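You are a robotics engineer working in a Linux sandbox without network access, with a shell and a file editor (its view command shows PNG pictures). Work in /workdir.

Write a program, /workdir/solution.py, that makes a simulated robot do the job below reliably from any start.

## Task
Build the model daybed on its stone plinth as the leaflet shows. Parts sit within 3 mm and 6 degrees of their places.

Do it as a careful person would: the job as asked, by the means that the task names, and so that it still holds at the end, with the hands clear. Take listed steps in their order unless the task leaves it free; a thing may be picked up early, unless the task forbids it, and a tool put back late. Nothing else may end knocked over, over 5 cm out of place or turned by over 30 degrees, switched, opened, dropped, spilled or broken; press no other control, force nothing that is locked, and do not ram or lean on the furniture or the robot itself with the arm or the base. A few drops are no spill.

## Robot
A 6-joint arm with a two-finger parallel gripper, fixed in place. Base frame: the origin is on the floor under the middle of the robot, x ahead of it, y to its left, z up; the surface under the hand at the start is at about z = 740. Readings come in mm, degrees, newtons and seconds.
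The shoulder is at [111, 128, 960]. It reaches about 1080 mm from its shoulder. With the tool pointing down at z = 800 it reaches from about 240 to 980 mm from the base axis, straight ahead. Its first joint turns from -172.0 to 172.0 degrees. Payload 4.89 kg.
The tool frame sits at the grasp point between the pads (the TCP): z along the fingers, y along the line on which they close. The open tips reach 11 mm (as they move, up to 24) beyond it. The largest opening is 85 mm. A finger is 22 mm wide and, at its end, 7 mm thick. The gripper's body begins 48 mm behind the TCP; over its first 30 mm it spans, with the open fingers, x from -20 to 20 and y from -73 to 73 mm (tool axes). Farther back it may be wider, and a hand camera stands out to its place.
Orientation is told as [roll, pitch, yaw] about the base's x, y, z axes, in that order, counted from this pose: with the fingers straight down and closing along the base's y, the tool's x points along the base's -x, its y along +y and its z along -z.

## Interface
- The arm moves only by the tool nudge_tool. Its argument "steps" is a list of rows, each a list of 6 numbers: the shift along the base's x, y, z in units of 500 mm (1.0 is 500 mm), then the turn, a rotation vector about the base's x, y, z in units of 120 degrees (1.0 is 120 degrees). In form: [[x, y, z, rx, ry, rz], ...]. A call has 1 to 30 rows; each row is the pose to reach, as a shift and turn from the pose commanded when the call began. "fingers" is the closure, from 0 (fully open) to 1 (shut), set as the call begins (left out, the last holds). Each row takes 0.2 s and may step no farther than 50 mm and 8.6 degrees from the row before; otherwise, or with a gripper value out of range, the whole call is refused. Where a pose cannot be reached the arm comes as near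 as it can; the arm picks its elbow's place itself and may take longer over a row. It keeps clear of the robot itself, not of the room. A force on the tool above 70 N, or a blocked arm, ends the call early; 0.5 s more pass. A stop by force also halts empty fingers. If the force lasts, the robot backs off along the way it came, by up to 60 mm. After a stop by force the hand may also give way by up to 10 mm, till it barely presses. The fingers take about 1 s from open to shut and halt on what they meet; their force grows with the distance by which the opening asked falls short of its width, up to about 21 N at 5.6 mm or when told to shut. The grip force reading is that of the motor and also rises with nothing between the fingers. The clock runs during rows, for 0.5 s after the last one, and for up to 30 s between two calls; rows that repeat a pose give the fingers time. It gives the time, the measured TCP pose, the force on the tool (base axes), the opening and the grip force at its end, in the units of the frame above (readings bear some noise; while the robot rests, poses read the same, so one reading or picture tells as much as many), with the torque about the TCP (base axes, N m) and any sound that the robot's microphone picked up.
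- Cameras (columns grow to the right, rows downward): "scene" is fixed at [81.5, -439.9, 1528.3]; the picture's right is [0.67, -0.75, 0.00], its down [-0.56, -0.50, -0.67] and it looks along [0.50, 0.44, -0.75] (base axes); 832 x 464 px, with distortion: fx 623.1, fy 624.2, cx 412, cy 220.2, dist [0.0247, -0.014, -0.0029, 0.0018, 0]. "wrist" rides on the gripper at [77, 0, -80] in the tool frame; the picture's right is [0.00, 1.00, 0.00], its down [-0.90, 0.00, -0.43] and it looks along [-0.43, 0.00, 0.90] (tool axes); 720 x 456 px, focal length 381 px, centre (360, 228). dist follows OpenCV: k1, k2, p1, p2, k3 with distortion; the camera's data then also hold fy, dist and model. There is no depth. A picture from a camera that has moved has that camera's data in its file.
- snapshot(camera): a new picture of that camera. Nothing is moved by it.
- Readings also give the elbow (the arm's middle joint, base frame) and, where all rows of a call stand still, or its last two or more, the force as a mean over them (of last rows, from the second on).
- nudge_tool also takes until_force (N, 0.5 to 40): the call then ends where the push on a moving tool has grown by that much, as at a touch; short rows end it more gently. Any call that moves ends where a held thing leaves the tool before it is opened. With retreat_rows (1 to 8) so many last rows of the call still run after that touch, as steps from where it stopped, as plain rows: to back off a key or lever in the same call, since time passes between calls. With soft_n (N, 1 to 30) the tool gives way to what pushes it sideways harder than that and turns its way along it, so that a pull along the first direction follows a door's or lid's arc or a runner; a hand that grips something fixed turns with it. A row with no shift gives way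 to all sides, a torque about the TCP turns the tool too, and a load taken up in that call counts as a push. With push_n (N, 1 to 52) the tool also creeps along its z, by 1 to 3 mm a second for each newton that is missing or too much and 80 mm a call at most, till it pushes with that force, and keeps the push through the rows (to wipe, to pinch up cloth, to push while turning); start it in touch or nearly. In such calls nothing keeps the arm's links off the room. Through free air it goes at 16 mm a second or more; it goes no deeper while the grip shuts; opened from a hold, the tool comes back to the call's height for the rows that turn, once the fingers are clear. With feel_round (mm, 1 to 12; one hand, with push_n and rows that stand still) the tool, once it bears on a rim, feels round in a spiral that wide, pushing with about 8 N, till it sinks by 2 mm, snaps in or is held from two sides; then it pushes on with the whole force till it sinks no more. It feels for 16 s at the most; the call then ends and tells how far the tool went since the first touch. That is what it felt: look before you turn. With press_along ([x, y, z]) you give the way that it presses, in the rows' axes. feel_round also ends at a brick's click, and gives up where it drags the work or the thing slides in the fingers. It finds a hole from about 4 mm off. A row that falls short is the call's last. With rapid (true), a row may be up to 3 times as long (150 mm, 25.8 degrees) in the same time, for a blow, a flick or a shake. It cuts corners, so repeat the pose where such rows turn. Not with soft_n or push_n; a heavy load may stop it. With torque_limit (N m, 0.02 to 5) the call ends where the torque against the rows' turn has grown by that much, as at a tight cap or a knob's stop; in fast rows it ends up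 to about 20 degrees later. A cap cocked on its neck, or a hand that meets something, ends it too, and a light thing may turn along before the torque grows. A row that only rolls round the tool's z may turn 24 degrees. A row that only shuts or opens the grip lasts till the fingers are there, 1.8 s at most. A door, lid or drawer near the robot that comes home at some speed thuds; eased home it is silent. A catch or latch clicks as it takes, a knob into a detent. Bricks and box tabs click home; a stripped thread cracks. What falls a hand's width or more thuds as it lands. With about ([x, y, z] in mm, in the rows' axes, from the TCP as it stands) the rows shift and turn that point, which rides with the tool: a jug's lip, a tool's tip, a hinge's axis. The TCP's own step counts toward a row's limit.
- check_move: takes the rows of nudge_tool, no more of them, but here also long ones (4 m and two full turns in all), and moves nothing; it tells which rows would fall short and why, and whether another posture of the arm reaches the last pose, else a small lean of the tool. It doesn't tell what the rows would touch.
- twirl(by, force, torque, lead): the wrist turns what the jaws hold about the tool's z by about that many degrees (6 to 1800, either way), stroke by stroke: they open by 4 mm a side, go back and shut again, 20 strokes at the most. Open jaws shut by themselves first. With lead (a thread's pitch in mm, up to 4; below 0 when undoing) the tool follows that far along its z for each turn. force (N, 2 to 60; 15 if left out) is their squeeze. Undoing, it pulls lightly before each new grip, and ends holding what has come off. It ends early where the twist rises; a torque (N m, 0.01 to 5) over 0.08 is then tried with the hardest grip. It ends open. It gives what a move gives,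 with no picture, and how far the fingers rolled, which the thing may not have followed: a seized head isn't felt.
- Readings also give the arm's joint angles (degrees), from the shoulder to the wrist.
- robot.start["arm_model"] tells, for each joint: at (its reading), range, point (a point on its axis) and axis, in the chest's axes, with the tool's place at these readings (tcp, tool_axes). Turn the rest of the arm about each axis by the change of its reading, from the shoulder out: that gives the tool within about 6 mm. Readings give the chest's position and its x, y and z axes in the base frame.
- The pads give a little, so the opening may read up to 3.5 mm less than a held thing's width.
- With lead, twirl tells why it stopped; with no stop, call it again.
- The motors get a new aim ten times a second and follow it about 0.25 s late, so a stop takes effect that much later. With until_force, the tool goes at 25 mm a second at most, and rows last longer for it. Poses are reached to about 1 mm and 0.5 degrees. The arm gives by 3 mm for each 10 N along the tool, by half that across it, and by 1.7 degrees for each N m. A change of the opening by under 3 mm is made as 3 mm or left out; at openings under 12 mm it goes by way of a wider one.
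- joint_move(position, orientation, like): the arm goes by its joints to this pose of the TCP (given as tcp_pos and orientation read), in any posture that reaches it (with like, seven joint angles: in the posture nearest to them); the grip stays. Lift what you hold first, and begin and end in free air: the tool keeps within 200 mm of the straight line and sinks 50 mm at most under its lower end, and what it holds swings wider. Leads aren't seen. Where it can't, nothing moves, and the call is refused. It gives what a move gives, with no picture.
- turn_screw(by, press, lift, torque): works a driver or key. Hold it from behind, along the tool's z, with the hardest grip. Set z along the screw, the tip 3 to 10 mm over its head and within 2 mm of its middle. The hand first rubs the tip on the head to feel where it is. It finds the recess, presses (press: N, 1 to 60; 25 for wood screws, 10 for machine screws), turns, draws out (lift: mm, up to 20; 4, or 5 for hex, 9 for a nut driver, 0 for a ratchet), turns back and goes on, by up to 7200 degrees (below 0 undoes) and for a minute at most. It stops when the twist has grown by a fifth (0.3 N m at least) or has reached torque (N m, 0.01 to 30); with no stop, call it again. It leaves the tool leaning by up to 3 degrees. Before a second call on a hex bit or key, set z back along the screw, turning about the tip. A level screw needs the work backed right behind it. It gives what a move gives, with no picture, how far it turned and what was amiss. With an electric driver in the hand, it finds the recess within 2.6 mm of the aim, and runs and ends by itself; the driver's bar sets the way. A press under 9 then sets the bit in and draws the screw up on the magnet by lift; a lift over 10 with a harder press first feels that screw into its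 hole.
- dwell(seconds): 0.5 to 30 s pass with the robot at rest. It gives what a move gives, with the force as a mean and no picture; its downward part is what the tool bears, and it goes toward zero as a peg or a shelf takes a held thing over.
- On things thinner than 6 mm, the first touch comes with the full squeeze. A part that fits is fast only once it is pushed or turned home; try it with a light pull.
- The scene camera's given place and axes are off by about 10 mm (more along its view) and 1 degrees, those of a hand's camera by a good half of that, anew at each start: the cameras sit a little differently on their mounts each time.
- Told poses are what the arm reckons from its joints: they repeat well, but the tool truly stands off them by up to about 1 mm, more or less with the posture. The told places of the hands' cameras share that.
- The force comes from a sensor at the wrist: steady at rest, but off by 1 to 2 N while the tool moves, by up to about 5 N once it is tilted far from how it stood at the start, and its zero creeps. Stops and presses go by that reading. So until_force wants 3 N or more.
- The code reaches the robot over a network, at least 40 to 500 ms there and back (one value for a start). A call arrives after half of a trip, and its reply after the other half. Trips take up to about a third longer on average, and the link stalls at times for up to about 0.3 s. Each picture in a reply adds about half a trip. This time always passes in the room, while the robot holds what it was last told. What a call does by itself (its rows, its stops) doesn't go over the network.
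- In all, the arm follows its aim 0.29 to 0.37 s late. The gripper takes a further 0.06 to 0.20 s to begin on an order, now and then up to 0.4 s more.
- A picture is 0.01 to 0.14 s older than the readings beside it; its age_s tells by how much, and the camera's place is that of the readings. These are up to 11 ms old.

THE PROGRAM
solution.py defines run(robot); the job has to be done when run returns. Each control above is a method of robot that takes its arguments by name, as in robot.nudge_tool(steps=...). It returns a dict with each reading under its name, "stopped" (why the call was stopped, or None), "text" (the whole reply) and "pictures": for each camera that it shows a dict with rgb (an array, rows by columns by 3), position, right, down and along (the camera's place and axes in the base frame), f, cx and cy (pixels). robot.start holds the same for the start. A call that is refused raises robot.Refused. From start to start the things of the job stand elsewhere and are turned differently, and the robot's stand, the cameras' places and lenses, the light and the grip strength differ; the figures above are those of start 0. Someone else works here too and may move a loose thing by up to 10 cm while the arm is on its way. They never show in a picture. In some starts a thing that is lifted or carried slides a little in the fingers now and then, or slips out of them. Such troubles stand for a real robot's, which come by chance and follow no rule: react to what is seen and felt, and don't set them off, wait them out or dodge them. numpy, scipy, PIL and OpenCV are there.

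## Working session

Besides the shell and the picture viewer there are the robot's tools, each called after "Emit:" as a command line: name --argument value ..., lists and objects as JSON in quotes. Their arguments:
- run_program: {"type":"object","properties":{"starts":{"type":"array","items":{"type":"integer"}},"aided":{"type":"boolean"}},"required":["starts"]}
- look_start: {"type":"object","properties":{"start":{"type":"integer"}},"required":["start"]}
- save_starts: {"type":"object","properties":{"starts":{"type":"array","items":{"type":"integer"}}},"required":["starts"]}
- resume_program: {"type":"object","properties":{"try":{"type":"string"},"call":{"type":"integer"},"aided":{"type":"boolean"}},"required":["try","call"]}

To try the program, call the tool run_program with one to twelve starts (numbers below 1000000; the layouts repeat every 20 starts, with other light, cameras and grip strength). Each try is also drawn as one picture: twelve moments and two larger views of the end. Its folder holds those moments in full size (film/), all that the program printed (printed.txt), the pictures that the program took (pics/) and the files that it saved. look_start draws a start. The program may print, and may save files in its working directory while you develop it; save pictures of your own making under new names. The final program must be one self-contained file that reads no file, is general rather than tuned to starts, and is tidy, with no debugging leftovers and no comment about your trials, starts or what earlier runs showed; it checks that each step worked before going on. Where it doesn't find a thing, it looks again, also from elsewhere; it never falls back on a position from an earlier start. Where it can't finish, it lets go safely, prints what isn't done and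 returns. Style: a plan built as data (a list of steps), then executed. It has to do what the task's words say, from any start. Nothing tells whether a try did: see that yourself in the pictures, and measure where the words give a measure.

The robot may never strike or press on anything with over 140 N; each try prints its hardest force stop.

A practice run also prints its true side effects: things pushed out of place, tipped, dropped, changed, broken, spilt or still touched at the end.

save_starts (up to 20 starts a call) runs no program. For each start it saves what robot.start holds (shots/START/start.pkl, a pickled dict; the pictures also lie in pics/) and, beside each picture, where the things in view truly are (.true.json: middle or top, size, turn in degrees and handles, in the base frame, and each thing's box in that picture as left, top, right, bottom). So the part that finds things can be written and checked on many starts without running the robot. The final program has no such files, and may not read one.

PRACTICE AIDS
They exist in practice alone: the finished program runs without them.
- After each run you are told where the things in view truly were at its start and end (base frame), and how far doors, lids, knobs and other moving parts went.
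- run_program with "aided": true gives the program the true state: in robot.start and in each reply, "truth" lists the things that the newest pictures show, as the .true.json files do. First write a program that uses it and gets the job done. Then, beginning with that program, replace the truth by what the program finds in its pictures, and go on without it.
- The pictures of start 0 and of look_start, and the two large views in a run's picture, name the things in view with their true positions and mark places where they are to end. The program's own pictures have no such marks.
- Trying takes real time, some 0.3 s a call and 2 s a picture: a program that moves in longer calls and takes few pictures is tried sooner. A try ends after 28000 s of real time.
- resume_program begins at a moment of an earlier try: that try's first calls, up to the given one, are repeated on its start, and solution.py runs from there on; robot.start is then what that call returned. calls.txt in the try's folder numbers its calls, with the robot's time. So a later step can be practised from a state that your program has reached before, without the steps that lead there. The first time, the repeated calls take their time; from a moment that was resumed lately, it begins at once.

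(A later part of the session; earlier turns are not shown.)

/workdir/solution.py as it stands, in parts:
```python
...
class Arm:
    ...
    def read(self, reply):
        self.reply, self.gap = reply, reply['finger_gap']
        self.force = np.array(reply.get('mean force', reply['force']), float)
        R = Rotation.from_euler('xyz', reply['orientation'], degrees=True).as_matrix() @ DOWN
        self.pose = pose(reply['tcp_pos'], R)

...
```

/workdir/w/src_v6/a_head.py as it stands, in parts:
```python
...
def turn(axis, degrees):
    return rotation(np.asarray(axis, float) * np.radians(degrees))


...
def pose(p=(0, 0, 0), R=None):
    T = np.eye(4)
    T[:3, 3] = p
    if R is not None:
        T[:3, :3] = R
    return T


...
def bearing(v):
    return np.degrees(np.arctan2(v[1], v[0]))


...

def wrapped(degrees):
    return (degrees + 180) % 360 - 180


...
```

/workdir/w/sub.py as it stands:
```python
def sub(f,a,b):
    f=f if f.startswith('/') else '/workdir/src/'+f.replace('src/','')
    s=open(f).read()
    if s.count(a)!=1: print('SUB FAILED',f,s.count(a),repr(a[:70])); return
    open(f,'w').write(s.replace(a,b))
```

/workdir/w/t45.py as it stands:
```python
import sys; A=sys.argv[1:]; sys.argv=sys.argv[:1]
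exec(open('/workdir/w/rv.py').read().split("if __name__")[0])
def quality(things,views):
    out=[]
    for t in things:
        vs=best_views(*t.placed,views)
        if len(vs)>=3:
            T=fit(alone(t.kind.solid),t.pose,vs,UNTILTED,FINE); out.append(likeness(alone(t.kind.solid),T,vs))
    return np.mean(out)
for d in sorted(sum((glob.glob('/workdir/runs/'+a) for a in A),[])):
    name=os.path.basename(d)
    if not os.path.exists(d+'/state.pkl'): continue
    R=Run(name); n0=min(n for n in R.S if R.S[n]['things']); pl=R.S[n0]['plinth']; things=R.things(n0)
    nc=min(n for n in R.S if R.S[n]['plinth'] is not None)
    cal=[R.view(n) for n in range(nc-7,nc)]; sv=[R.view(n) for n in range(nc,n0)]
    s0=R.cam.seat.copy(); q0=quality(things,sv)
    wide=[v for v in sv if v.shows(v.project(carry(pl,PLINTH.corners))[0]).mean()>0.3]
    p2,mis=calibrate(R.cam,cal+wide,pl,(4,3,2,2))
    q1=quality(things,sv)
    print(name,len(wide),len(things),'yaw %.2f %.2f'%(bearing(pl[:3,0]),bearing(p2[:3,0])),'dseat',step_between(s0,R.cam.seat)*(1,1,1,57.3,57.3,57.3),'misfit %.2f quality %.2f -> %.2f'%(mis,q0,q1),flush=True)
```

```bash
cd /workdir && python3 - <<'E'
exec(open('w/sub.py').read())
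sub('a_head.py',"""def wrapped(degrees):""","""def levelled(T):
    return pose(T[:3, 3], turn(Z, bearing(T[:3, 0])))


def wrapped(degrees):""")
E
./final.sh; python3 w/lint.py; awk 'length>120' solution.py; ./build.sh w/dbg.py; cat w/rv.py | head -60
sed -e 's/calibrate(R.cam,cal+wide/calibrate(R.cam,cal+sv/' w/t45.py > w/t45b.py; (python3 w/t45.py '048_start1[67][02389]' > w/o1.txt &  python3 w/t45b.py '048_start1[67][02389]' > w/o2.txt; wait); cat w/o1.txt w/o2.txt
```

```text
exec(open('/workdir/w/dev.py').read())
class Run:
    def __init__(s,name):
        s.dir='/workdir/runs/'+name; s.S={}
        f=open(s.dir+'/state.pkl','rb')
        while True:
            try: d=pickle.load(f); s.S[d['n']]=d
            except Exception: break
        s.pics=sorted(glob.glob(s.dir+'/pics/*_wrist.png'),key=lambda p:int(os.path.basename(p).split('_')[0]))
        s.cam=Camera(s.S[1]['tint']); s.cam.seat=s.S[max(s.S)]['seat']
    def view(s,n):
        d=s.S[n]; off=len(s.pics)-len(s.S)
        return mkview(dict(told=d['told'],gap=d['gap'],rgb=cv2.imread(s.pics[n-1+max(off,0)])[:,:,::-1].copy()),s.cam)
    def things(s,n): return [Thing(KINDS[k],T,None if b is None else PLAN[b]) for k,T,b in s.S[n]['things']]
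    def room(s,n):
        d=s.S[n]; r=Room(d['plinth']); r.bench=S=d['bench']; r.things=s.things(n)
        r.holders=[(h,S) for h in HOLDERS]; r.clutter=[(WALLS,S),(OTHER_KIT,S),(LEAFLET,S@pose((-50,50,0)))]
        return r
    def img(s,n,draw=True,crop=None,k=1):
        v=s.view(n); d=s.S[n]; im=cv2.resize(gam(v.rgb[:,:,::-1]),None,fx=k,fy=k,interpolation=cv2.INTER_CUBIC)
        items=[t.placed for t in s.things(n)]+([(PLINTH,d['plinth'])] if d['plinth'] is not None else [])
        if d['held']:
            nm,H=d['held'][:2]; T=v.tool@H
            c=[i for i,t in enumerate(s.things(n)) if t.kind.name==nm and not t.built]
            items=[(KINDS[nm].solid,T)]+[it for i,it in enumerate(items) if not(i in c and np.linalg.norm(it[1][:3,3]-T[:3,3])<30)]
        for i,it in enumerate(items if draw else []):
            e=seen_edges(*it,v,[o for o in items if o is not it],4/k)
            if e is not None:
                for p in e.uv: cv2.circle(im,tuple(int(round(((a+.5)*k-.5)*16)) for a in p),12,(255,255,0) if d['held'] and i==0 else (0,255,0),-1,cv2.LINE_AA,4)
        if crop: im=im[crop[1]*k:crop[3]*k,crop[0]*k:crop[2]*k].copy()
        cv2.putText(im,'#%d'%n,(3,14),0,.5,(255,255,255))
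        return im
if __name__=='__main__':
    import argparse
    a=argparse.ArgumentParser(); a.add_argument('run'); a.add_argument('n',type=int,nargs='+'); a.add_argument('-c',type=int,nargs=4); a.add_argument('-k',type=int,default=1); a.add_argument('-w',type=int,default=2); a.add_argument('-p',action='store_true')
    a=a.parse_args(); R=Run(a.run)
    montage([R.img(n,not a.p,a.c,a.k) for n in a.n],a.w)
048_start168 11 18 yaw 130.16 129.81 dseat [ 0.   -0.11 -0.06 -0.04  0.    0.37] misfit 0.37 quality 0.68 -> 0.77
048_start169 12 19 yaw -89.94 -89.98 dseat [-0.01 -0.1  -0.12 -0.02  0.    0.04] misfit 0.30 quality 0.77 -> 0.77
048_start170 15 11 yaw 177.67 178.32 dseat [-0.53  0.01 -0.07  0.    0.13 -0.65] misfit 0.34 quality 0.54 -> 0.81
048_start178 13 19 yaw -64.38 -64.21 dseat [-0.33 -0.01  0.06 -0.    0.07 -0.17] misfit 0.27 quality 0.73 -> 0.75
048_start179 12 19 yaw -89.61 -89.63 dseat [ 0.13 -0.15 -0.21 -0.04 -0.03  0.  ] misfit 0.30 quality 0.79 -> 0.79
048_start168 11 18 yaw 130.16 129.82 dseat [ 0.03 -0.01 -0.12 -0.02 -0.    0.36] misfit 0.37 quality 0.68 -> 0.77
048_start169 12 19 yaw -89.94 -89.98 dseat [-0.04 -0.07 -0.21 -0.02  0.01  0.04] misfit 0.30 quality 0.77 -> 0.77
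048_start170 15 11 yaw 177.67 178.32 dseat [-0.57 -0.03 -0.06 -0.    0.13 -0.65] misfit 0.34 quality 0.54 -> 0.81
048_start178 13 19 yaw -64.38 -64.21 dseat [-0.4  -0.01  0.04 -0.    0.09 -0.17] misfit 0.27 quality 0.73 -> 0.75
048_start179 12 19 yaw -89.61 -89.63 dseat [ 0.15 -0.13 -0.21 -0.04 -0.03  0.01] misfit 0.31 quality 0.79 -> 0.79
```

Emit:
run_program --starts '[170]'

```text
start 170: the program ran to its end; ended at 757 s after 438 calls; force stops 0; side effects: none; picture: runs/049_start170/film.png
truly, at the start (base frame, mm): stone plinth middle [518.0, 143.0, 748.0], turned 178.0 degrees; model leg middle [569.0, -282.0, 770.0], turned 113.0 degrees; model leg middle [718.0, -76.0, 770.0], turned -57.0 degrees; model leg middle [536.0, 22.0, 770.0], turned 143.0 degrees; model leg middle [795.0, -138.0, 773.0], turned 68.0 degrees; short apron middle [764.0, -269.0, 751.0], turned -13.0 degrees; long apron middle [700.0, 83.0, 756.0], turned -90.0 degrees; short apron middle [732.0, -177.0, 751.0], turned -80.0 degrees; long apron middle [750.0, 83.0, 756.0], turned -90.0 degrees; seat frame middle [659.0, 289.0, 746.0], turned 1.0 degrees; yellow model pad middle [715.0, 412.0, 746.0], turned -5.0 degrees; red model pad middle [464.0, 374.0, 746.0], turned 82.0 degrees; model backrest middle [805.0, 83.0, 764.0], turned -90.0 degrees; model armrest middle [555.0, -166.0, 760.0], turned 0.0 degrees; model armrest middle [555.0, -212.0, 760.0], turned 0.0 degrees; model bolster middle [390.0, -2.0, 747.0], turned -103.0 degrees
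truly, at the end (base frame, mm): stone plinth middle [518.0, 143.0, 748.0], turned 178.0 degrees; model leg middle [621.0, 95.0, 776.0], turned 178.0 degrees; model leg middle [413.0, 101.0, 776.0], turned 89.0 degrees; model leg middle [416.0, 191.0, 776.0], turned -1.0 degrees; long apron middle [518.0, 97.0, 785.0], turned -2.0 degrees; short apron middle [414.0, 145.0, 785.0], turned 89.0 degrees; seat frame middle [518.0, 143.0, 802.0], turned 179.0 degrees; yellow model pad middle [519.0, 162.0, 810.0], turned -2.0 degrees; red model pad middle [517.0, 124.0, 810.0], turned -1.0 degrees; model backrest middle [516.0, 96.0, 820.0], turned -1.0 degrees; model armrest middle [412.0, 151.0, 816.0], turned -91.0 degrees; model armrest middle [624.0, 145.0, 816.0], turned -91.0 degrees; model bolster middle [431.0, 146.0, 823.0], turned 179.0 degrees; model cushion middle [468.0, 145.0, 823.0], turned -92.0 degrees; model bolster middle [604.0, 141.0, 823.0], turned 178.0 degrees; model cushion middle [568.0, 142.0, 823.0], turned 179.0 degrees
```

Emit:
run_program --starts '[178,169,172,173,174,175,176,177]'

```text
start 178: the program ran to its end; ended at 835 s after 522 calls; force stops 0; side effects: none; picture: runs/050_start178/film.png
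truly, at the start (base frame, mm): stone plinth middle [467.0, -364.0, 748.0], turned -64.0 degrees; model leg middle [312.0, -587.0, 764.0], turned -35.0 degrees; model leg middle [494.0, -801.0, 773.0], turned -30.0 degrees; model leg middle [297.0, -733.0, 770.0], turned 55.0 degrees; model leg middle [249.0, -503.0, 770.0], turned 32.0 degrees; short apron middle [476.0, -747.0, 761.0], turned -135.0 degrees; long apron middle [589.0, -542.0, 756.0], turned -135.0 degrees; short apron middle [183.0, -736.0, 751.0], turned -33.0 degrees; long apron middle [624.0, -578.0, 756.0], turned -135.0 degrees; seat frame middle [684.0, -320.0, 746.0], turned -43.0 degrees; yellow model pad middle [738.0, -217.0, 746.0], turned -46.0 degrees; red model pad middle [801.0, -178.0, 746.0], turned -43.0 degrees; model backrest middle [663.0, -617.0, 764.0], turned -135.0 degrees; model armrest middle [310.0, -616.0, 760.0], turned -45.0 degrees; model armrest middle [278.0, -648.0, 760.0], turned -45.0 degrees; model bolster middle [353.0, -803.0, 747.0], turned 72.0 degrees
truly, at the end (base frame, mm): stone plinth middle [467.0, -365.0, 748.0], turned -64.0 degrees; model leg middle [472.0, -478.0, 776.0], turned -154.0 degrees; model leg middle [381.0, -291.0, 776.0], turned -154.0 degrees; long apron middle [427.0, -385.0, 785.0], turned -64.0 degrees; seat frame middle [467.0, -365.0, 802.0], turned -64.0 degrees; yellow model pad middle [450.0, -374.0, 810.0], turned -64.0 degrees; red model pad middle [484.0, -357.0, 810.0], turned -64.0 degrees; model backrest middle [509.0, -344.0, 820.0], turned -64.0 degrees; model armrest middle [509.0, -462.0, 816.0], turned 26.0 degrees; model armrest middle [416.0, -272.0, 816.0], turned 25.0 degrees; model bolster middle [504.0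, -442.0, 823.0], turned 116.0 degrees; model cushion middle [445.0, -320.0, 823.0], turned -154.0 degrees; model bolster middle [429.0, -288.0, 823.0], turned 116.0 degrees; model cushion middle [490.0, -410.0, 823.0], turned -63.0 degrees; model table middle [467.0, -365.0, 828.0], turned -64.0 degrees

start 169: the program ran to its end; ended at 723 s after 389 calls; force stops 0; side effects: none; picture: runs/050_start169/film.png
truly, at the start (base frame, mm): stone plinth middle [685.0, 33.0, 748.0], turned -90.0 degrees; model leg middle [504.0, 50.0, 770.0], turned -152.0 degrees; model leg middle [843.0, 176.0, 770.0], turned 180.0 degrees; model leg middle [548.0, -35.0, 770.0], turned 44.0 degrees; model leg middle [845.0, -107.0, 770.0], turned -86.0 degrees; short apron middle [865.0, -192.0, 761.0], turned -90.0 degrees; long apron middle [800.0, 33.0, 756.0], turned -90.0 degrees; short apron middle [952.0, -250.0, 748.0], turned -85.0 degrees; long apron middle [850.0, 33.0, 756.0], turned -90.0 degrees; seat frame middle [701.0, 261.0, 746.0], turned -2.0 degrees; yellow model pad middle [729.0, 368.0, 746.0], turned 2.0 degrees; red model pad middle [723.0, 444.0, 746.0], turned 0.0 degrees; model backrest middle [905.0, 33.0, 764.0], turned -90.0 degrees; model armrest middle [655.0, -216.0, 760.0], turned 0.0 degrees; model armrest middle [655.0, -262.0, 760.0], turned 0.0 degrees; model bolster middle [791.0, -227.0, 747.0], turned -118.0 degrees
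truly, at the end (base frame, mm): stone plinth middle [685.0, 33.0, 748.0], turned -90.0 degrees; model leg middle [730.0, -71.0, 776.0], turned 0.0 degrees; model leg middle [640.0, -71.0, 776.0], turned 180.0 degrees; model leg middle [640.0, 137.0, 776.0], turned -180.0 degrees; model leg middle [730.0, 137.0, 776.0], turned 90.0 degrees; short apron middle [684.0, 137.0, 785.0], turned -180.0 degrees; long apron middle [729.0, 33.0, 785.0], turned 90.0 degrees; short apron middle [684.0, -71.0, 785.0], turned 0.0 degrees; long apron middle [639.0, 33.0, 785.0], turned 90.0 degrees; seat frame middle [684.0, 32.0, 802.0], turned -90.0 degrees; yellow model pad middle [664.0, 31.0, 810.0], turned -90.0 degrees; red model pad middle [723.0, 444.0, 746.0], turned 0.0 degrees; model backrest middle [905.0, 33.0, 764.0], turned -90.0 degrees; model armrest middle [655.0, -216.0, 760.0], turned 0.0 degrees; model armrest middle [655.0, -262.0, 760.0], turned 0.0 degrees; model bolster middle [791.0, -227.0, 747.0], turned -118.0 degrees
Trying again: there is no way to take the red pad
Trying again: there is no way to take the red pad
Trying again: there is no way to take the red pad
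Trying again: there is no way to take the red pad
Trying again: there is no way to take the red pad
Trying again: there is no way to take the red pad
Trying again: there is no way to take the red pad
Trying again: there is no way to take the red pad
Trying again: there is no way to take the red pad
Trying again: there is no way to take the red pad
Trying again: there is no way to take the red pad
Trying again: there is no way to take the red pad
Trying again: there is no way to take the red pad
Trying again: there is no way to take the red pad
Trying again: there is no way to take the red pad
Trying again: there is no way to take the red pad
Giving up: there is no way to take the red pad. Not put in: red pad, bolster, bolster, low table, cushion, cushion, backrest, armrest, armrest

start 172: the program ran to its end; ended at 767 s after 457 calls; force stops 0; side effects: none; picture: runs/050_start172/film.png
truly, at the start (base frame, mm): stone plinth middle [646.0, 180.0, 748.0], turned -91.0 degrees; model leg middle [771.0, -88.0, 770.0], turned 142.0 degrees; model leg middle [518.0, 201.0, 770.0], turned 101.0 degrees; model leg middle [857.0, 40.0, 770.0], turned -105.0 degrees; model leg middle [801.0, -208.0, 770.0], turned 168.0 degrees; short apron middle [958.0, -109.0, 751.0], turned 95.0 degrees; long apron middle [750.0, 183.0, 756.0], turned -90.0 degrees; short apron middle [865.0, -42.0, 761.0], turned -90.0 degrees; long apron middle [800.0, 183.0, 756.0], turned -90.0 degrees; seat frame middle [661.0, 404.0, 746.0], turned -1.0 degrees; yellow model pad middle [741.0, 526.0, 746.0], turned 176.0 degrees; red model pad middle [437.0, 469.0, 746.0], turned -40.0 degrees; model backrest middle [855.0, 183.0, 764.0], turned -90.0 degrees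; model armrest middle [605.0, -66.0, 760.0], turned 0.0 degrees; model armrest middle [605.0, -112.0, 760.0], turned 0.0 degrees; model bolster middle [440.0, -128.0, 747.0], turned 176.0 degrees
truly, at the end (base frame, mm): stone plinth middle [646.0, 180.0, 748.0], turned -91.0 degrees; model leg middle [602.0, 284.0, 776.0], turned 180.0 degrees; model leg middle [600.0, 76.0, 776.0], turned -91.0 degrees; short apron middle [645.0, 76.0, 785.0], turned 179.0 degrees; long apron middle [692.0, 179.0, 785.0], turned 90.0 degrees; seat frame middle [646.0, 179.0, 802.0], turned -90.0 degrees; yellow model pad middle [627.0, 179.0, 810.0], turned 90.0 degrees; red model pad middle [665.0, 180.0, 810.0], turned 90.0 degrees; model backrest middle [693.0, 179.0, 820.0], turned 90.0 degrees; model armrest middle [640.0, 73.0, 816.0], turned -1.0 degrees; model armrest middle [641.0, 285.0, 816.0], turned -1.0 degrees; model bolster middle [645.0, 93.0, 823.0], turned -91.0 degrees; model cushion middle [646.0, 229.0, 823.0], turned 90.0 degrees; model bolster middle [646.0, 265.0, 823.0], turned 89.0 degrees; model cushion middle [645.0, 130.0, 823.0], turned -90.0 degrees; model table middle [646.0, 180.0, 828.0], turned -91.0 degrees

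start 173: the program ran to its end; ended at 964 s after 538 calls; force stops 0; side effects: none; picture: runs/050_start173/film.png
truly, at the start (base frame, mm): stone plinth middle [441.0, -386.0, 748.0], turned -2.0 degrees; model leg middle [373.0, -817.0, 770.0], turned 132.0 degrees; model leg middle [467.0, -715.0, 749.0], turned -146.0 degrees; model leg middle [175.0, -543.0, 770.0], turned 13.0 degrees; model leg middle [253.0, -450.0, 770.0], turned -70.0 degrees; short apron middle [347.0, -735.0, 751.0], turned -141.0 degrees; long apron middle [589.0, -542.0, 756.0], turned -135.0 degrees; short apron middle [511.0, -783.0, 761.0], turned -135.0 degrees; long apron middle [624.0, -578.0, 756.0], turned -135.0 degrees; seat frame middle [690.0, -324.0, 746.0], turned -41.0 degrees; yellow model pad middle [737.0, -217.0, 746.0], turned -47.0 degrees; red model pad middle [855.0, -249.0, 746.0], turned -48.0 degrees; model backrest middle [663.0, -617.0, 764.0], turned -135.0 degrees; model armrest middle [310.0, -616.0, 760.0], turned -45.0 degrees; model armrest middle [278.0, -648.0, 760.0], turned -45.0 degrees; model bolster middle [537.0, -886.0, 747.0], turned -162.0 degrees
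truly, at the end (base frame, mm): stone plinth middle [441.0, -386.0, 748.0], turned -2.0 degrees; model leg middle [543.0, -435.0, 776.0], turned 88.0 degrees; model leg middle [335.0, -427.0, 776.0], turned 88.0 degrees; model leg middle [338.0, -337.0, 776.0], turned -92.0 degrees; short apron middle [336.0, -382.0, 785.0], turned 88.0 degrees; seat frame middle [440.0, -386.0, 802.0], turned -2.0 degrees; yellow model pad middle [440.0, -406.0, 810.0], turned -2.0 degrees; red model pad middle [441.0, -368.0, 810.0], turned -2.0 degrees; model backrest middle [442.0, -339.0, 820.0], turned -2.0 degrees; model armrest middle [546.0, -395.0, 816.0], turned 88.0 degrees; model armrest middle [334.0, -388.0, 816.0], turned 88.0 degrees; model bolster middle [525.0, -389.0, 823.0], turned 178.0 degrees; model cushion middle [490.0, -388.0, 823.0], turned -94.0 degrees; model bolster middle [354.0, -383.0, 823.0], turned 178.0 degrees; model cushion middle [390.0, -385.0, 823.0], turned 89.0 degrees; model table middle [440.0, -386.0, 828.0], turned -2.0 degrees
Trying again: the yellow pad is not in the fingers

start 174: the program ran to its end; ended at 836 s after 479 calls; force stops 0; side effects: none; picture: runs/050_start174/film.png
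truly, at the start (base frame, mm): stone plinth middle [633.0, 52.0, 748.0], turned -90.0 degrees; model leg middle [926.0, -234.0, 770.0], turned 118.0 degrees; model leg middle [650.0, -109.0, 770.0], turned 4.0 degrees; model leg middle [694.0, -333.0, 770.0], turned 172.0 degrees; short apron middle [815.0, -192.0, 761.0], turned -90.0 degrees; long apron middle [836.0, 273.0, 751.0], turned -106.0 degrees; short apron middle [912.0, -284.0, 751.0], turned -165.0 degrees; long apron middle [800.0, 33.0, 756.0], turned -90.0 degrees; seat frame middle [644.0, 258.0, 746.0], turned 0.0 degrees; yellow model pad middle [661.0, 374.0, 746.0], turned -1.0 degrees; red model pad middle [612.0, 438.0, 746.0], turned 3.0 degrees; model backrest middle [855.0, 33.0, 764.0], turned -90.0 degrees; model armrest middle [605.0, -216.0, 760.0], turned 0.0 degrees; model armrest middle [605.0, -262.0, 760.0], turned 0.0 degrees; model bolster middle [702.0, -233.0, 747.0], turned -131.0 degrees; model cushion middle [774.0, -341.0, 747.0], turned -36.0 degrees
truly, at the end (base frame, mm): stone plinth middle [633.0, 52.0, 748.0], turned -90.0 degrees; model leg middle [679.0, -51.0, 776.0], turned 0.0 degrees; model leg middle [587.0, 156.0, 776.0], turned 0.0 degrees; model leg middle [589.0, -52.0, 776.0], turned 90.0 degrees; long apron middle [678.0, 53.0, 785.0], turned -90.0 degrees; short apron middle [633.0, -52.0, 785.0], turned -180.0 degrees; long apron middle [587.0, 52.0, 785.0], turned 90.0 degrees; seat frame middle [633.0, 53.0, 802.0], turned -89.0 degrees; yellow model pad middle [614.0, 53.0, 810.0], turned 91.0 degrees; red model pad middle [652.0, 53.0, 810.0], turned 91.0 degrees; model backrest middle [680.0, 53.0, 820.0], turned -89.0 degrees; model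 armrest middle [629.0, -53.0, 816.0], turned 1.0 degrees; model armrest middle [627.0, 159.0, 816.0], turned 1.0 degrees; model bolster middle [633.0, -33.0, 823.0], turned -90.0 degrees; model cushion middle [633.0, 3.0, 823.0], turned 91.0 degrees; model bolster middle [632.0, 139.0, 823.0], turned -89.0 degrees
Trying again: the seat frame is not where it was

start 175: the program ran to its end; ended at 911 s after 526 calls; force stops 0; side effects: none; picture: runs/050_start175/film.png
truly, at the start (base frame, mm): stone plinth middle [612.0, 182.0, 748.0], turned -175.0 degrees; model leg middle [570.0, 325.0, 770.0], turned 172.0 degrees; model leg middle [708.0, 51.0, 770.0], turned -180.0 degrees; model leg middle [799.0, -116.0, 770.0], turned 47.0 degrees; model leg middle [827.0, -76.0, 770.0], turned 110.0 degrees; short apron middle [865.0, -42.0, 761.0], turned -90.0 degrees; long apron middle [800.0, 183.0, 756.0], turned -90.0 degrees; short apron middle [915.0, -42.0, 761.0], turned -90.0 degrees; long apron middle [850.0, 183.0, 756.0], turned -90.0 degrees; seat frame middle [722.0, 377.0, 746.0], turned 4.0 degrees; yellow model pad middle [681.0, 525.0, 746.0], turned 2.0 degrees; red model pad middle [663.0, 595.0, 746.0], turned -4.0 degrees; model backrest middle [905.0, 183.0, 764.0], turned -90.0 degrees; model armrest middle [655.0, -66.0, 760.0], turned 0.0 degrees; model armrest middle [655.0, -112.0, 760.0], turned 0.0 degrees; model bolster middle [514.0, 39.0, 747.0], turned 7.0 degrees
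truly, at the end (base frame, mm): stone plinth middle [612.0, 182.0, 748.0], turned -175.0 degrees; model leg middle [720.0, 146.0, 776.0], turned -85.0 degrees; model leg middle [505.0, 217.0, 776.0], turned -176.0 degrees; model leg middle [512.0, 127.0, 776.0], turned 95.0 degrees; short apron middle [509.0, 171.0, 785.0], turned 95.0 degrees; long apron middle [617.0, 136.0, 785.0], turned 5.0 degrees; seat frame middle [612.0, 181.0, 802.0], turned -175.0 degrees; yellow model pad middle [611.0, 201.0, 810.0], turned 5.0 degrees; red model pad middle [614.0, 162.0, 810.0], turned 5.0 degrees; model backrest middle [616.0, 134.0, 820.0], turned 5.0 degrees; model armrest middle [506.0, 177.0, 816.0], turned -85.0 degrees; model armrest middle [717.0, 195.0, 816.0], turned -85.0 degrees; model bolster middle [698.0, 189.0, 823.0], turned -176.0 degrees; model cushion middle [662.0, 186.0, 823.0], turned 6.0 degrees; model bolster middle [527.0, 175.0, 824.0], turned 101.0 degrees; model cushion middle [561.0, 177.0, 823.0], turned -85.0 degrees
Trying again: the bolster is not in the fingers
Trying again: the cushion is not in the fingers

start 176: the program ran to its end; ended at 992 s after 480 calls; force stops 0; side effects: none; picture: runs/050_start176/film.png
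truly, at the start (base frame, mm): stone plinth middle [572.0, 163.0, 748.0], turned -92.0 degrees; model leg middle [412.0, -49.0, 770.0], turned 130.0 degrees; model leg middle [419.0, -181.0, 770.0], turned 111.0 degrees; model leg middle [721.0, -65.0, 770.0], turned -44.0 degrees; model leg middle [441.0, 221.0, 770.0], turned 39.0 degrees; short apron middle [939.0, -97.0, 751.0], turned 3.0 degrees; long apron middle [700.0, 183.0, 756.0], turned -90.0 degrees; short apron middle [815.0, -183.0, 751.0], turned 18.0 degrees; long apron middle [750.0, 183.0, 756.0], turned -90.0 degrees; seat frame middle [509.0, 454.0, 746.0], turned 170.0 degrees; yellow model pad middle [796.0, 492.0, 746.0], turned 177.0 degrees; red model pad middle [631.0, 583.0, 746.0], turned -1.0 degrees; model backrest middle [805.0, 183.0, 764.0], turned -90.0 degrees; model armrest middle [555.0, -66.0, 760.0], turned 0.0 degrees; model armrest middle [555.0, -112.0, 760.0], turned 0.0 degrees; model bolster middle [664.0, -115.0, 747.0], turned 85.0 degrees
truly, at the end (base frame, mm): stone plinth middle [572.0, 163.0, 748.0], turned -92.0 degrees; model leg middle [523.0, 61.0, 776.0], turned 178.0 degrees; model leg middle [532.0, 269.0, 776.0], turned 87.0 degrees; model leg middle [613.0, 58.0, 776.0], turned 177.0 degrees; short apron middle [568.0, 59.0, 785.0], turned 178.0 degrees; long apron middle [618.0, 162.0, 785.0], turned 88.0 degrees; long apron middle [527.0, 165.0, 785.0], turned 88.0 degrees; seat frame middle [572.0, 164.0, 802.0], turned -92.0 degrees; yellow model pad middle [553.0, 165.0, 810.0], turned -92.0 degrees; red model pad middle [590.0, 163.0, 810.0], turned 88.0 degrees; model backrest middle [620.0, 162.0, 820.0], turned -92.0 degrees; model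 armrest middle [571.0, 270.0, 816.0], turned -2.0 degrees; model armrest middle [563.0, 58.0, 816.0], turned -2.0 degrees; model bolster middle [575.0, 250.0, 823.0], turned 88.0 degrees; model cushion middle [570.0, 113.0, 823.0], turned 178.0 degrees; model bolster middle [568.0, 78.0, 823.0], turned -92.0 degrees

start 177: the program ran to its end; ended at 753 s after 467 calls; force stops 0; side effects: none; picture: runs/050_start177/film.png
truly, at the start (base frame, mm): stone plinth middle [733.0, 27.0, 748.0], turned -88.0 degrees; model leg middle [868.0, -151.0, 770.0], turned 19.0 degrees; model leg middle [599.0, 65.0, 770.0], turned 21.0 degrees; model leg middle [819.0, -256.0, 770.0], turned -97.0 degrees; model leg middle [801.0, -208.0, 770.0], turned 77.0 degrees; short apron middle [807.0, -323.0, 751.0], turned -38.0 degrees; long apron middle [850.0, 33.0, 756.0], turned -90.0 degrees; short apron middle [930.0, -319.0, 751.0], turned 127.0 degrees; long apron middle [900.0, 33.0, 756.0], turned -90.0 degrees; seat frame middle [715.0, 249.0, 746.0], turned -7.0 degrees; yellow model pad middle [742.0, 367.0, 746.0], turned -179.0 degrees; red model pad middle [694.0, 439.0, 746.0], turned 7.0 degrees; model backrest middle [955.0, 33.0, 764.0], turned -90.0 degrees; model armrest middle [705.0, -216.0, 760.0], turned 0.0 degrees; model armrest middle [705.0, -262.0, 760.0], turned 0.0 degrees; model bolster middle [614.0, -48.0, 747.0], turned -177.0 degrees
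truly, at the end (base frame, mm): stone plinth middle [733.0, 27.0, 748.0], turned -88.0 degrees; model leg middle [690.0, -78.0, 776.0], turned -178.0 degrees; model leg middle [781.0, -75.0, 776.0], turned 92.0 degrees; model leg middle [684.0, 130.0, 776.0], turned -179.0 degrees; long apron middle [687.0, 26.0, 785.0], turned 92.0 degrees; short apron middle [735.0, -76.0, 785.0], turned -178.0 degrees; long apron middle [778.0, 29.0, 785.0], turned -88.0 degrees; seat frame middle [732.0, 27.0, 802.0], turned -88.0 degrees; yellow model pad middle [712.0, 27.0, 810.0], turned -88.0 degrees; red model pad middle [751.0, 28.0, 810.0], turned -88.0 degrees; model backrest middle [779.0, 29.0, 820.0], turned -88.0 degrees; model armrest middle [724.0, 133.0, 816.0], turned 0.0 degrees; model armrest middle [730.0, -79.0, 816.0], turned 2.0 degrees; model bolster middle [734.0, -58.0, 823.0], turned 92.0 degrees; model cushion middle [729.0, 77.0, 823.0], turned 1.0 degrees; model bolster middle [729.0, 114.0, 823.0], turned 92.0 degrees
```

```bash
cd /workdir; grep -n -A400 "STEP bolster" runs/050_start175/log.txt | cut -c1-200 | head -150
```

```text
233: 535.4 #105 STEP bolster (-86 0 76) from [740. -88. 747.] cost 0.1 w16 tip[0, 0, 3] tilt 0/0 gaps 34/28 drop 0.0
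234- 540.8 #106     confirm [-0.06 -0.09 -0.01] 0.87 0.54
235- 546.3 #106     took short 0.27 error [0.93 0.33 0.27] gap 16.00 force [ 0.58 -0.03  0.77]
236- 552.0 #107   !stopped stopped in row 16: the held thing left the tool; the commanded pose is now the measured one
237- 552.0 #107   !short 137.06 82.52 hest position: [0.1, 0.0, 960.0]
238-chest axes: [[1.0, 0.0, 0.0], [0.0, 1.0, 0.0], [0.0, 0.0, 1.0]]
239-heard: thud
240-stopped in row 16: the held thing left the tool; the commanded pose is now the measured one
241- 552.0 #107   !travel [  34.24 -132.72    0.14   -0.      0.      1.44] [-0.7 -0.6 -0.4] t: 552.0
242-tcp_pos: [732.9, 56.4, 867.9]
243-orientation: [-0.2, 0.1, -2.4]
244-force: [-0.7, -0.6, -0.4]
245-wrist_torque: [0.11, -0.09, 0.01]
246-finger_gap: 0.0
247-gripper_force: 24.7
248-joint angles: [-6.6, 32.7, 0.0, 89.3, 121.9, 90.2, -4.2]
249-elbow: [289.0, -19.1, 1318.0]
250-joints allow a turn about the tool's z of: [180
251- 552.0 #107   !lost bolster [731.97  56.37 847.44] goal [698.58 190.04 816.05] gap 0.00
252- 553.6 #107 PRINT Trying again: the bolster is not in the fingers
253- 566.0 #111   check backrest [905.61 183.56 764.44] [-0.39  0.86  0.64  0.    0.    0.04] 0.90
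254- 566.0 #111   check armrest [ 655.5 -111.5  760. ] [-0.23 -0.72 -1.83 -0.    0.    0.57] 0.72
255- 566.0 #111   check armrest [655.47 -65.37 760.  ] [-0.01 -1.73 -1.11 -2.71 -0.42  0.04] 0.82
256- 566.0 #111   found bolster [732.37  41.71 747.25] 11 tilt 0 0.68
257- 566.0 #111   missing []
258: 566.0 #111 STEP bolster (-86 0 76) from [515.  39. 747.] cost 0.1 w16 tip[0, 0, 3] tilt 0/0 gaps 34/28 drop 0.0
259- 569.7 #112     confirm [-0.35  0.26 -0.01] 0.25 0.56
260- 574.9 #112     took short -0.03 error [-0.02 -0.27  0.27] gap 16.40 force [-0.18 -0.65  0.71]
261- 583.6 #114     model [ 0.17 -0.09  0.15] 0.04 0.73
262- 583.6 #114     miss [0.36 0.44 0.65]
263- 586.1 #115     model [0.03 0.18 0.01] 0.03 0.61
264- 586.1 #115     miss [0.3  0.21 0.33]
265- 588.2 #115   !stopped stopped in row 3: the force on the tool changed by as much as was asked; the commanded pose now lies on the row's line, as far along as the tool got
266- 588.2 #115     in short -0.61 force [-0.6  0.   1.7] at [-0.32 -0.16 -0.73 -0.22  0.29 -0.12]
267- 591.4 #116     model [-0.38 -0.1   0.03] 0.03 0.80
268- 591.4 #116     inspect [ 0.05  0.31 -0.14  0.66  0.09 -0.1 ] 0.48 0.52
269: 591.4 #116 STEP bolster (86 0 76) from [732.  42. 747.] cost 0.8 w70 tip[0, 0, 3] tilt 0/0 gaps 82/82 drop 0.0
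270- 594.4 #117     confirm [-0.18  0.33  0.02] 0.65 0.45
271- 599.4 #117     took short 0.42 error [-0.22 -0.26  0.72] gap 70.00 force [-0.22 -0.53  0.92]
272- 605.5 #119     model [ 0.02  0.03 -0.01] 0.02 0.50
273- 605.5 #119     miss [0.79 0.4  0.24]
274- 608.2 #120     model [ 0.16  0.01 -0.02] 0.03 0.43
275- 608.2 #120     miss [0.22 0.2  0.22]
276- 610.4 #120   !stopped stopped in row 3: the force on the tool changed by as much as was asked; the commanded pose now lies on the row's line, as far along as the tool got
277- 610.4 #120     in short -0.37 force [ 0.3 -0.1  1.2] at [ 0.1  -0.04 -0.37 -0.12  0.2   0.11]
278- 613.7 #121     model [-0.17 -0.11 -0.03] 0.03 0.63
279- 613.7 #121     inspect [-0.79  0.28  0.81 -0.    0.31  1.04] 0.37 0.48
280- 613.7 #121 STEP low table (0 0 76) from [ 679. -210.  752.] cost 0.3 w46 tip[0, 0, 16] tilt 0/0 gaps 64/58 drop 0.0
281- 619.5 #122     confirm [-0.03 -0.29 -0.48] 0.09 0.77
282- 625.0 #122     took short 0.21 error [-0.13 -0.06 -0.79] gap 46.00 force [0.2  0.18 0.3 ]
283- 626.6 #123     held [-0.    0.01  0.56  0.    0.25  0.  ] 0.60 0.85 0.86
284- 630.1 #124     held [-0.    0.01  0.4   0.   -0.73  0.  ] 0.58 0.68 0.69
285- 630.1 #124     model [0.21 0.17 0.04] 0.02 0.65
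286- 630.1 #124     miss [0.37 0.48 0.75]
287- 633.1 #125     held [-0.    0.01 -0.04  0.    0.05  0.  ] 0.73 0.73 0.73
288- 633.1 #125     model [0.22 0.11 0.05] 0.01 0.62
289- 633.1 #125     miss [0.31 0.17 0.92]
290- 635.1 #125     in short -0.94 force [-0.2  0.4  3.2] at [ 0.06 -0.3  -1.51 -0.06 -0.3   0.34]
291- 638.3 #126     model [-0.33 -0.35  0.05] 0.02 0.80
292- 638.3 #126     inspect [-0.05  0.23 -1.4   0.04  0.11  0.19] 0.38 0.74
293- 638.3 #126 STEP cushion (-50 0 76) from [ 582. -183.  746.] cost 0.1 w36 tip[0, 0, 3] tilt 0/0 gaps 54/48 drop 0.0
294- 646.5 #127     confirm [-0.1  -0.15  0.15] 1.72 0.70
295- 651.5 #127     took short 0.60 error [-0.11  0.24  0.7 ] gap 36.00 force [-0.23  0.7  -0.36]
296- 656.6 #129     model [ 0.16  0.19 -0.18] 0.06 1.05
297- 656.6 #129     miss [0.36 0.33 0.66]
298- 659.1 #130     model [-0.11 -0.04  0.06] 0.00 1.06
299- 659.1 #130     miss [0.29 0.11 0.1 ]
300- 661.1 #130   !stopped stopped in row 3: the force on the tool changed by as much as was asked; the commanded pose now lies on the row's line, as far along as the tool got
301- 661.1 #130     in short -0.37 force [-0.6  0.   0.9] at [ 0.11 -0.18 -0.36  0.2   0.02 -0.31]
302- 664.5 #131     model [ 0.04 -0.   -0.11] 0.02 1.01
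303- 664.5 #131     inspect [-0.4   0.16  0.7  -0.21  0.13 -0.4 ] 0.41 0.44
304- 678.8 #135     model [ 0.01 -0.07 -0.2 ] 0.06 0.89
305- 678.8 #135   check low table [612.91 182.56 826.49] [ 0.11 -0.27  0.23 -0.   -0.   -0.05] 0.48
306- 678.8 #135     seated 0.47 [ 0.06 -0.04 -1.17  0.04  0.11  0.14]
307- 678.8 #135   check bolster [698.6  189.98 823.16] [ 0.23  0.22 -0.38  0.   -0.   -0.53] 0.66
308- 678.8 #135     seated 0.64 [ 0.23  0.22 -0.38  0.   -0.   -0.53]
309- 678.8 #135   check cushion [662.74 186.78 821.5 ] [-0.03 -0.36  0.31 -0.    0.    1.6 ] 0.64
310- 678.8 #135     seated 0.62 [-0.03 -0.36  0.31 -0.    0.    1.6 ]
311- 678.8 #135   check bolster [527.28 174.7  823.14] [ 0.6   0.38  0.15 -0.    0.    0.89] 0.62
312- 678.8 #135     seated 0.51 [ 0.6   0.38  0.15 -0.    0.    0.89]
313- 678.8 #135   missing []
314- 678.8 #135 STEP cushion (50 0 76) from [ 931. -164.  746.] cost 0.2 w36 tip[5, 0, 3] tilt 0/0 gaps 54/48 drop 0.0
315- 685.9 #136     confirm [ 0.39 -0.33 -0.05] 1.38 0.61
316- 690.9 #136     took short -0.21 error [-0.19 -0.15  0.09] gap 35.60 force [-0.44 -0.53  0.24]
317- 696.4 #137   !stopped stopped in row 13: the held thing left the tool; the commanded pose is now the measured one
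318- 696.4 #137   !short 159.16 19.30 ition: [-0.0, 0.0, 960.0]
319-chest axes: [[1.0, 0.0001, 0.0], [-0.0001, 1.0, 0.0], [0.0, 0.0, 1.0]]
320-heard: thud
321-stopped in row 13: the held thing left the tool; the commanded pose is now the measured one
322- 696.4 #137   !travel [136.04 -72.13  40.26  -0.01  -0.    -0.34] [-0.1 -0.1 -0.5] t: 696.4
323-tcp_pos: [694.0, 105.3, 906.4]
324-orientation: [-0.3, -0.4, -14.2]
325-force: [-0.1, -0.1, -0.5]
326-wrist_torque: [0.03, -0.01, 0.03]
327-finger_gap: 0.0
328-gripper_force: 26.2
329-joint angles: [-2.5, 26.1, 0.0, 93.6, 120.0, 90.3, 11.7]
330-elbow: [246.9, -1.0, 1342.1]
331-joints allow a turn about the tool's z of: [1
332- 696.4 #137   !lost cushion [699.04 103.91 885.76] goal [563.14 177.9  815.89] gap 0.00
333- 698.2 #137 PRINT Trying again: the cushion is not in the fingers
334- 711.8 #141     model [-0.1   0.14  0.1 ] 0.02 0.73
335- 711.8 #141   check backrest [905.23 184.41 765.07] [ 1.28 -0.14 -1.43 -0.    0.   -0.03] 0.94
336- 711.8 #141   check armrest [655.45 -67.1  760.  ] [ 0.12  1.52 -1.04 -0.   -0.    0.06] 0.84
337- 711.8 #141   found cushion [742.92  75.25 745.6 ] 159 tilt 0 0.65
338- 711.8 #141   check low table [612.81 182.7  826.59] [ 0.19  0.1   0.26 -0.    0.    0.1 ] 0.46
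339- 711.8 #141     seated 0.33 [ 0.14  0.33 -1.14  0.04  0.11  0.29]
340- 711.8 #141   check bolster [698.5  190.09 823.26] [-0.17  0.21 -0.08 -0.   -0.   -0.61] 0.56
341- 711.8 #141     seated 0.55 [-0.17  0.21 -0.08 -0.   -0.   -0.61]
342- 711.8 #141   check cushion [662.64 186.9  821.6 ] [ 0.01 -0.29  0.65  0.   -0.    0.54] 0.48
343- 711.8 #141     seated 0.47 [ 0.01 -0.29  0.65  0.   -0.    0.54]
344- 711.8 #141   missing []
345- 711.8 #141 STEP cushion (50 0 76) from [743.  75. 746.] cost 0.1 w36 tip[0, 0, 3] tilt 0/0 gaps 54/48 drop 0.0
346- 720.2 #142     confirm [ 0.13 -0.15 -0.06] 0.23 0.66
347- 725.0 #142     took short 0.41 error [0.1  0.4  0.71] gap 35.60 force [ 0.37 -0.68  0.85]
348- 730.4 #144     model [-0.02 -0.05  0.07] 0.05 0.71
349- 730.4 #144     miss [0.21 0.43 0.53]
350- 733.1 #145     model [-0.1  -0.05  0.06] 0.03 0.67
351- 733.1 #145     miss [0.87 0.37 0.62]
352- 735.1 #146     model [ 0.05 -0.07  0.07] 0.01 0.65
353- 735.1 #146     miss [0.29 0.6  0.22]
354- 737.1 #147     model [0.16 0.15 0.06] 0.01 0.66
355- 737.1 #147     miss [0.39 0.32 0.19]
356- 739.2 #147   !stopped stopped in row 3: the force on the tool changed by as much as was asked; the commanded pose now lies on the row's line, as far along as the tool got
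357- 739.2 #147     in short -0.31 force [-0.1 -0.1  1.2] at [-0.6   0.19 -0.31 -0.21  0.19  0.3 ]
358- 742.3 #148     model [-0.23 -0.11  0.07] 0.04 0.82
359- 742.3 #148     inspect [-0.97  0.56  0.42 -0.14  0.26 -1.28] 0.31 0.43
360- 755.0 #152     model [ 0.26  0.12 -0.23] 0.08 0.82
361- 755.0 #152   check low table [612.94 182.69 826.7 ] [ 0.13 -0.19  0.26 -0.    0.    0.07] 0.49
362- 755.0 #152     seated 0.47 [ 0.08  0.04 -1.14  0.04  0.11  0.26]
363- 755.0 #152   check bolster [698.62 190.13 823.36] [ 0.1   0.09 -0.49  0.   -0.   -0.65] 0.64
364- 755.0 #152     seated 0.63 [ 0.1   0.09 -0.49  0.   -0.   -0.65]
365- 755.0 #152   check cushion [662.76 186.92 821.71] [-0.12 -0.2   0.65  0.   -0.    0.65] 0.60
366- 755.0 #152     seated 0.59 [-0.12 -0.2   0.65  0.   -0.    0.65]
367- 755.0 #152   check bolster [527.3  174.82 823.34] [ 0.83  0.41  0.43 -0.    0.    0.35] 0.67
368- 755.0 #152     seated 0.47 [ 0.83  0.41  0.43 -0.    0.    0.35]
369- 755.0 #152   check cushion [563.16 178.02 821.7 ] [-0.85  0.06  0.11 -0.   -0.   -0.04] 0.61
370- 755.0 #152     seated 0.52 [-0.85  0.06  0.11 -0.   -0.   -0.04]
371- 755.0 #152   missing []
372- 755.0 #152 STEP backrest (0 47 58) from [907. 184. 764.] cost 0.5 w8 tip[45, 0, 29] tilt 3/0 gaps 26/20 drop 0.0
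373- 768.4 #153     confirm [-0.37 -1.01 -0.01] 0.20 0.89
374- 774.0 #153     took short 0.59 error [-0.01  0.44  0.7 ] gap 8.00 force [-0.91  0.    0.26]
375- 775.5 #154     held [ 0.    0.03  1.41  0.   -2.54  0.01] 0.79 0.85 0.87
376- 781.3 #155     held [-2.26  0.14  0.41  0.02  0.95  0.06] 0.76 0.94 0.94
377- 782.9 #156     model [-0.01  0.    0.09] 0.04 0.68
378- 782.9 #156     miss [0.08 0.58 0.48]
379- 784.9 #157     model [-0.12 -0.09  0.03] 0.01 0.63
380- 784.9 #157     miss [0.59 1.09 0.28]
381- 787.0 #158     model [ 0.12  0.11 -0.14] 0.03 0.68
382- 787.0 #158     miss [0.05 0.88 1.18]
```

View /workdir/runs/050_start175/film.png

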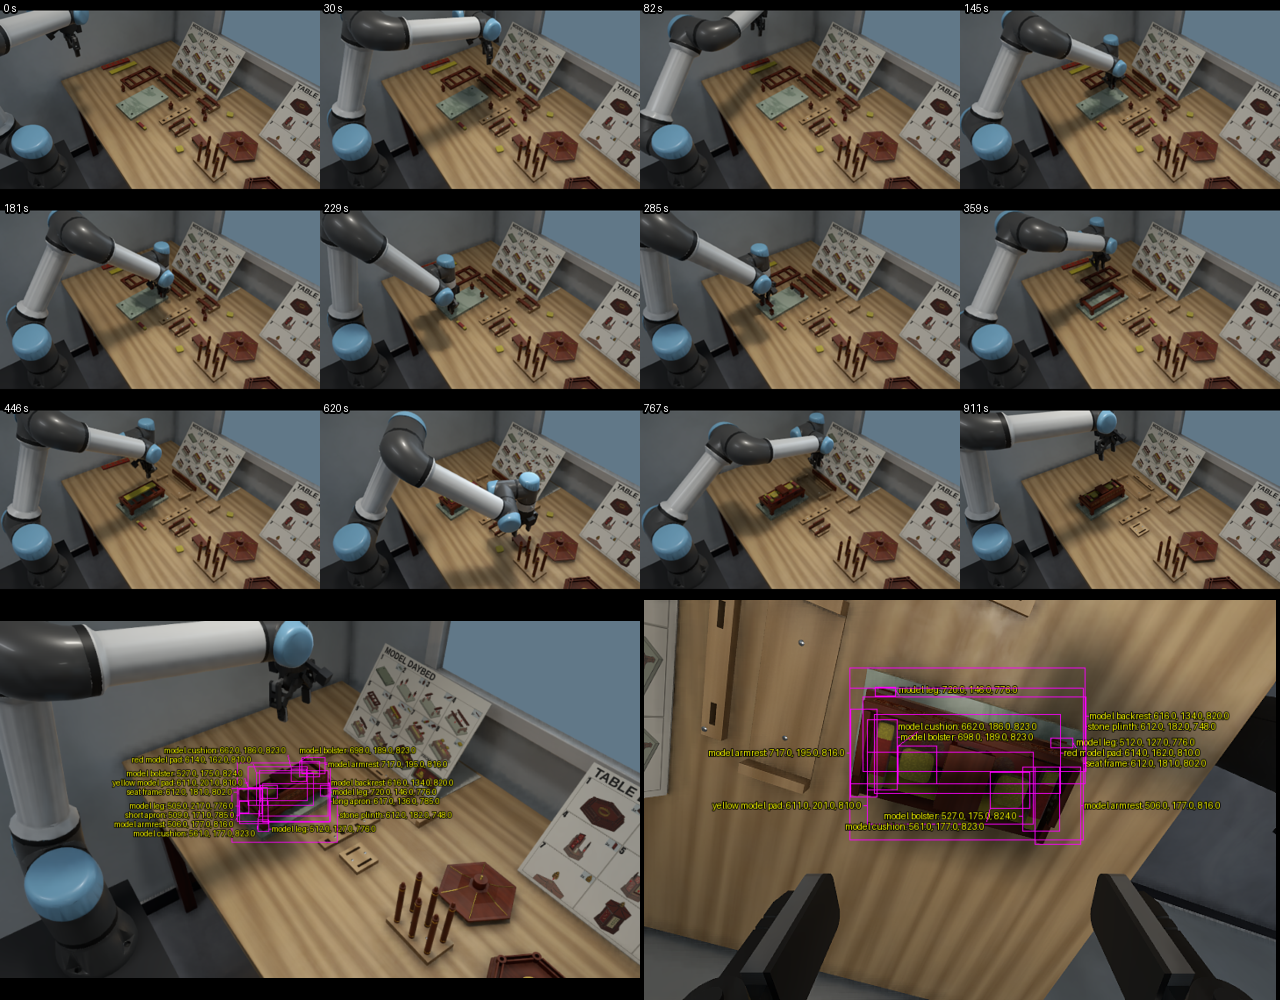

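```bash
cd /workdir && python3 w/rv.py 050_start175 106 112 117 109 -p -c 200 130 520 330 -k 3 -w 2
```

```text
(no output)
```

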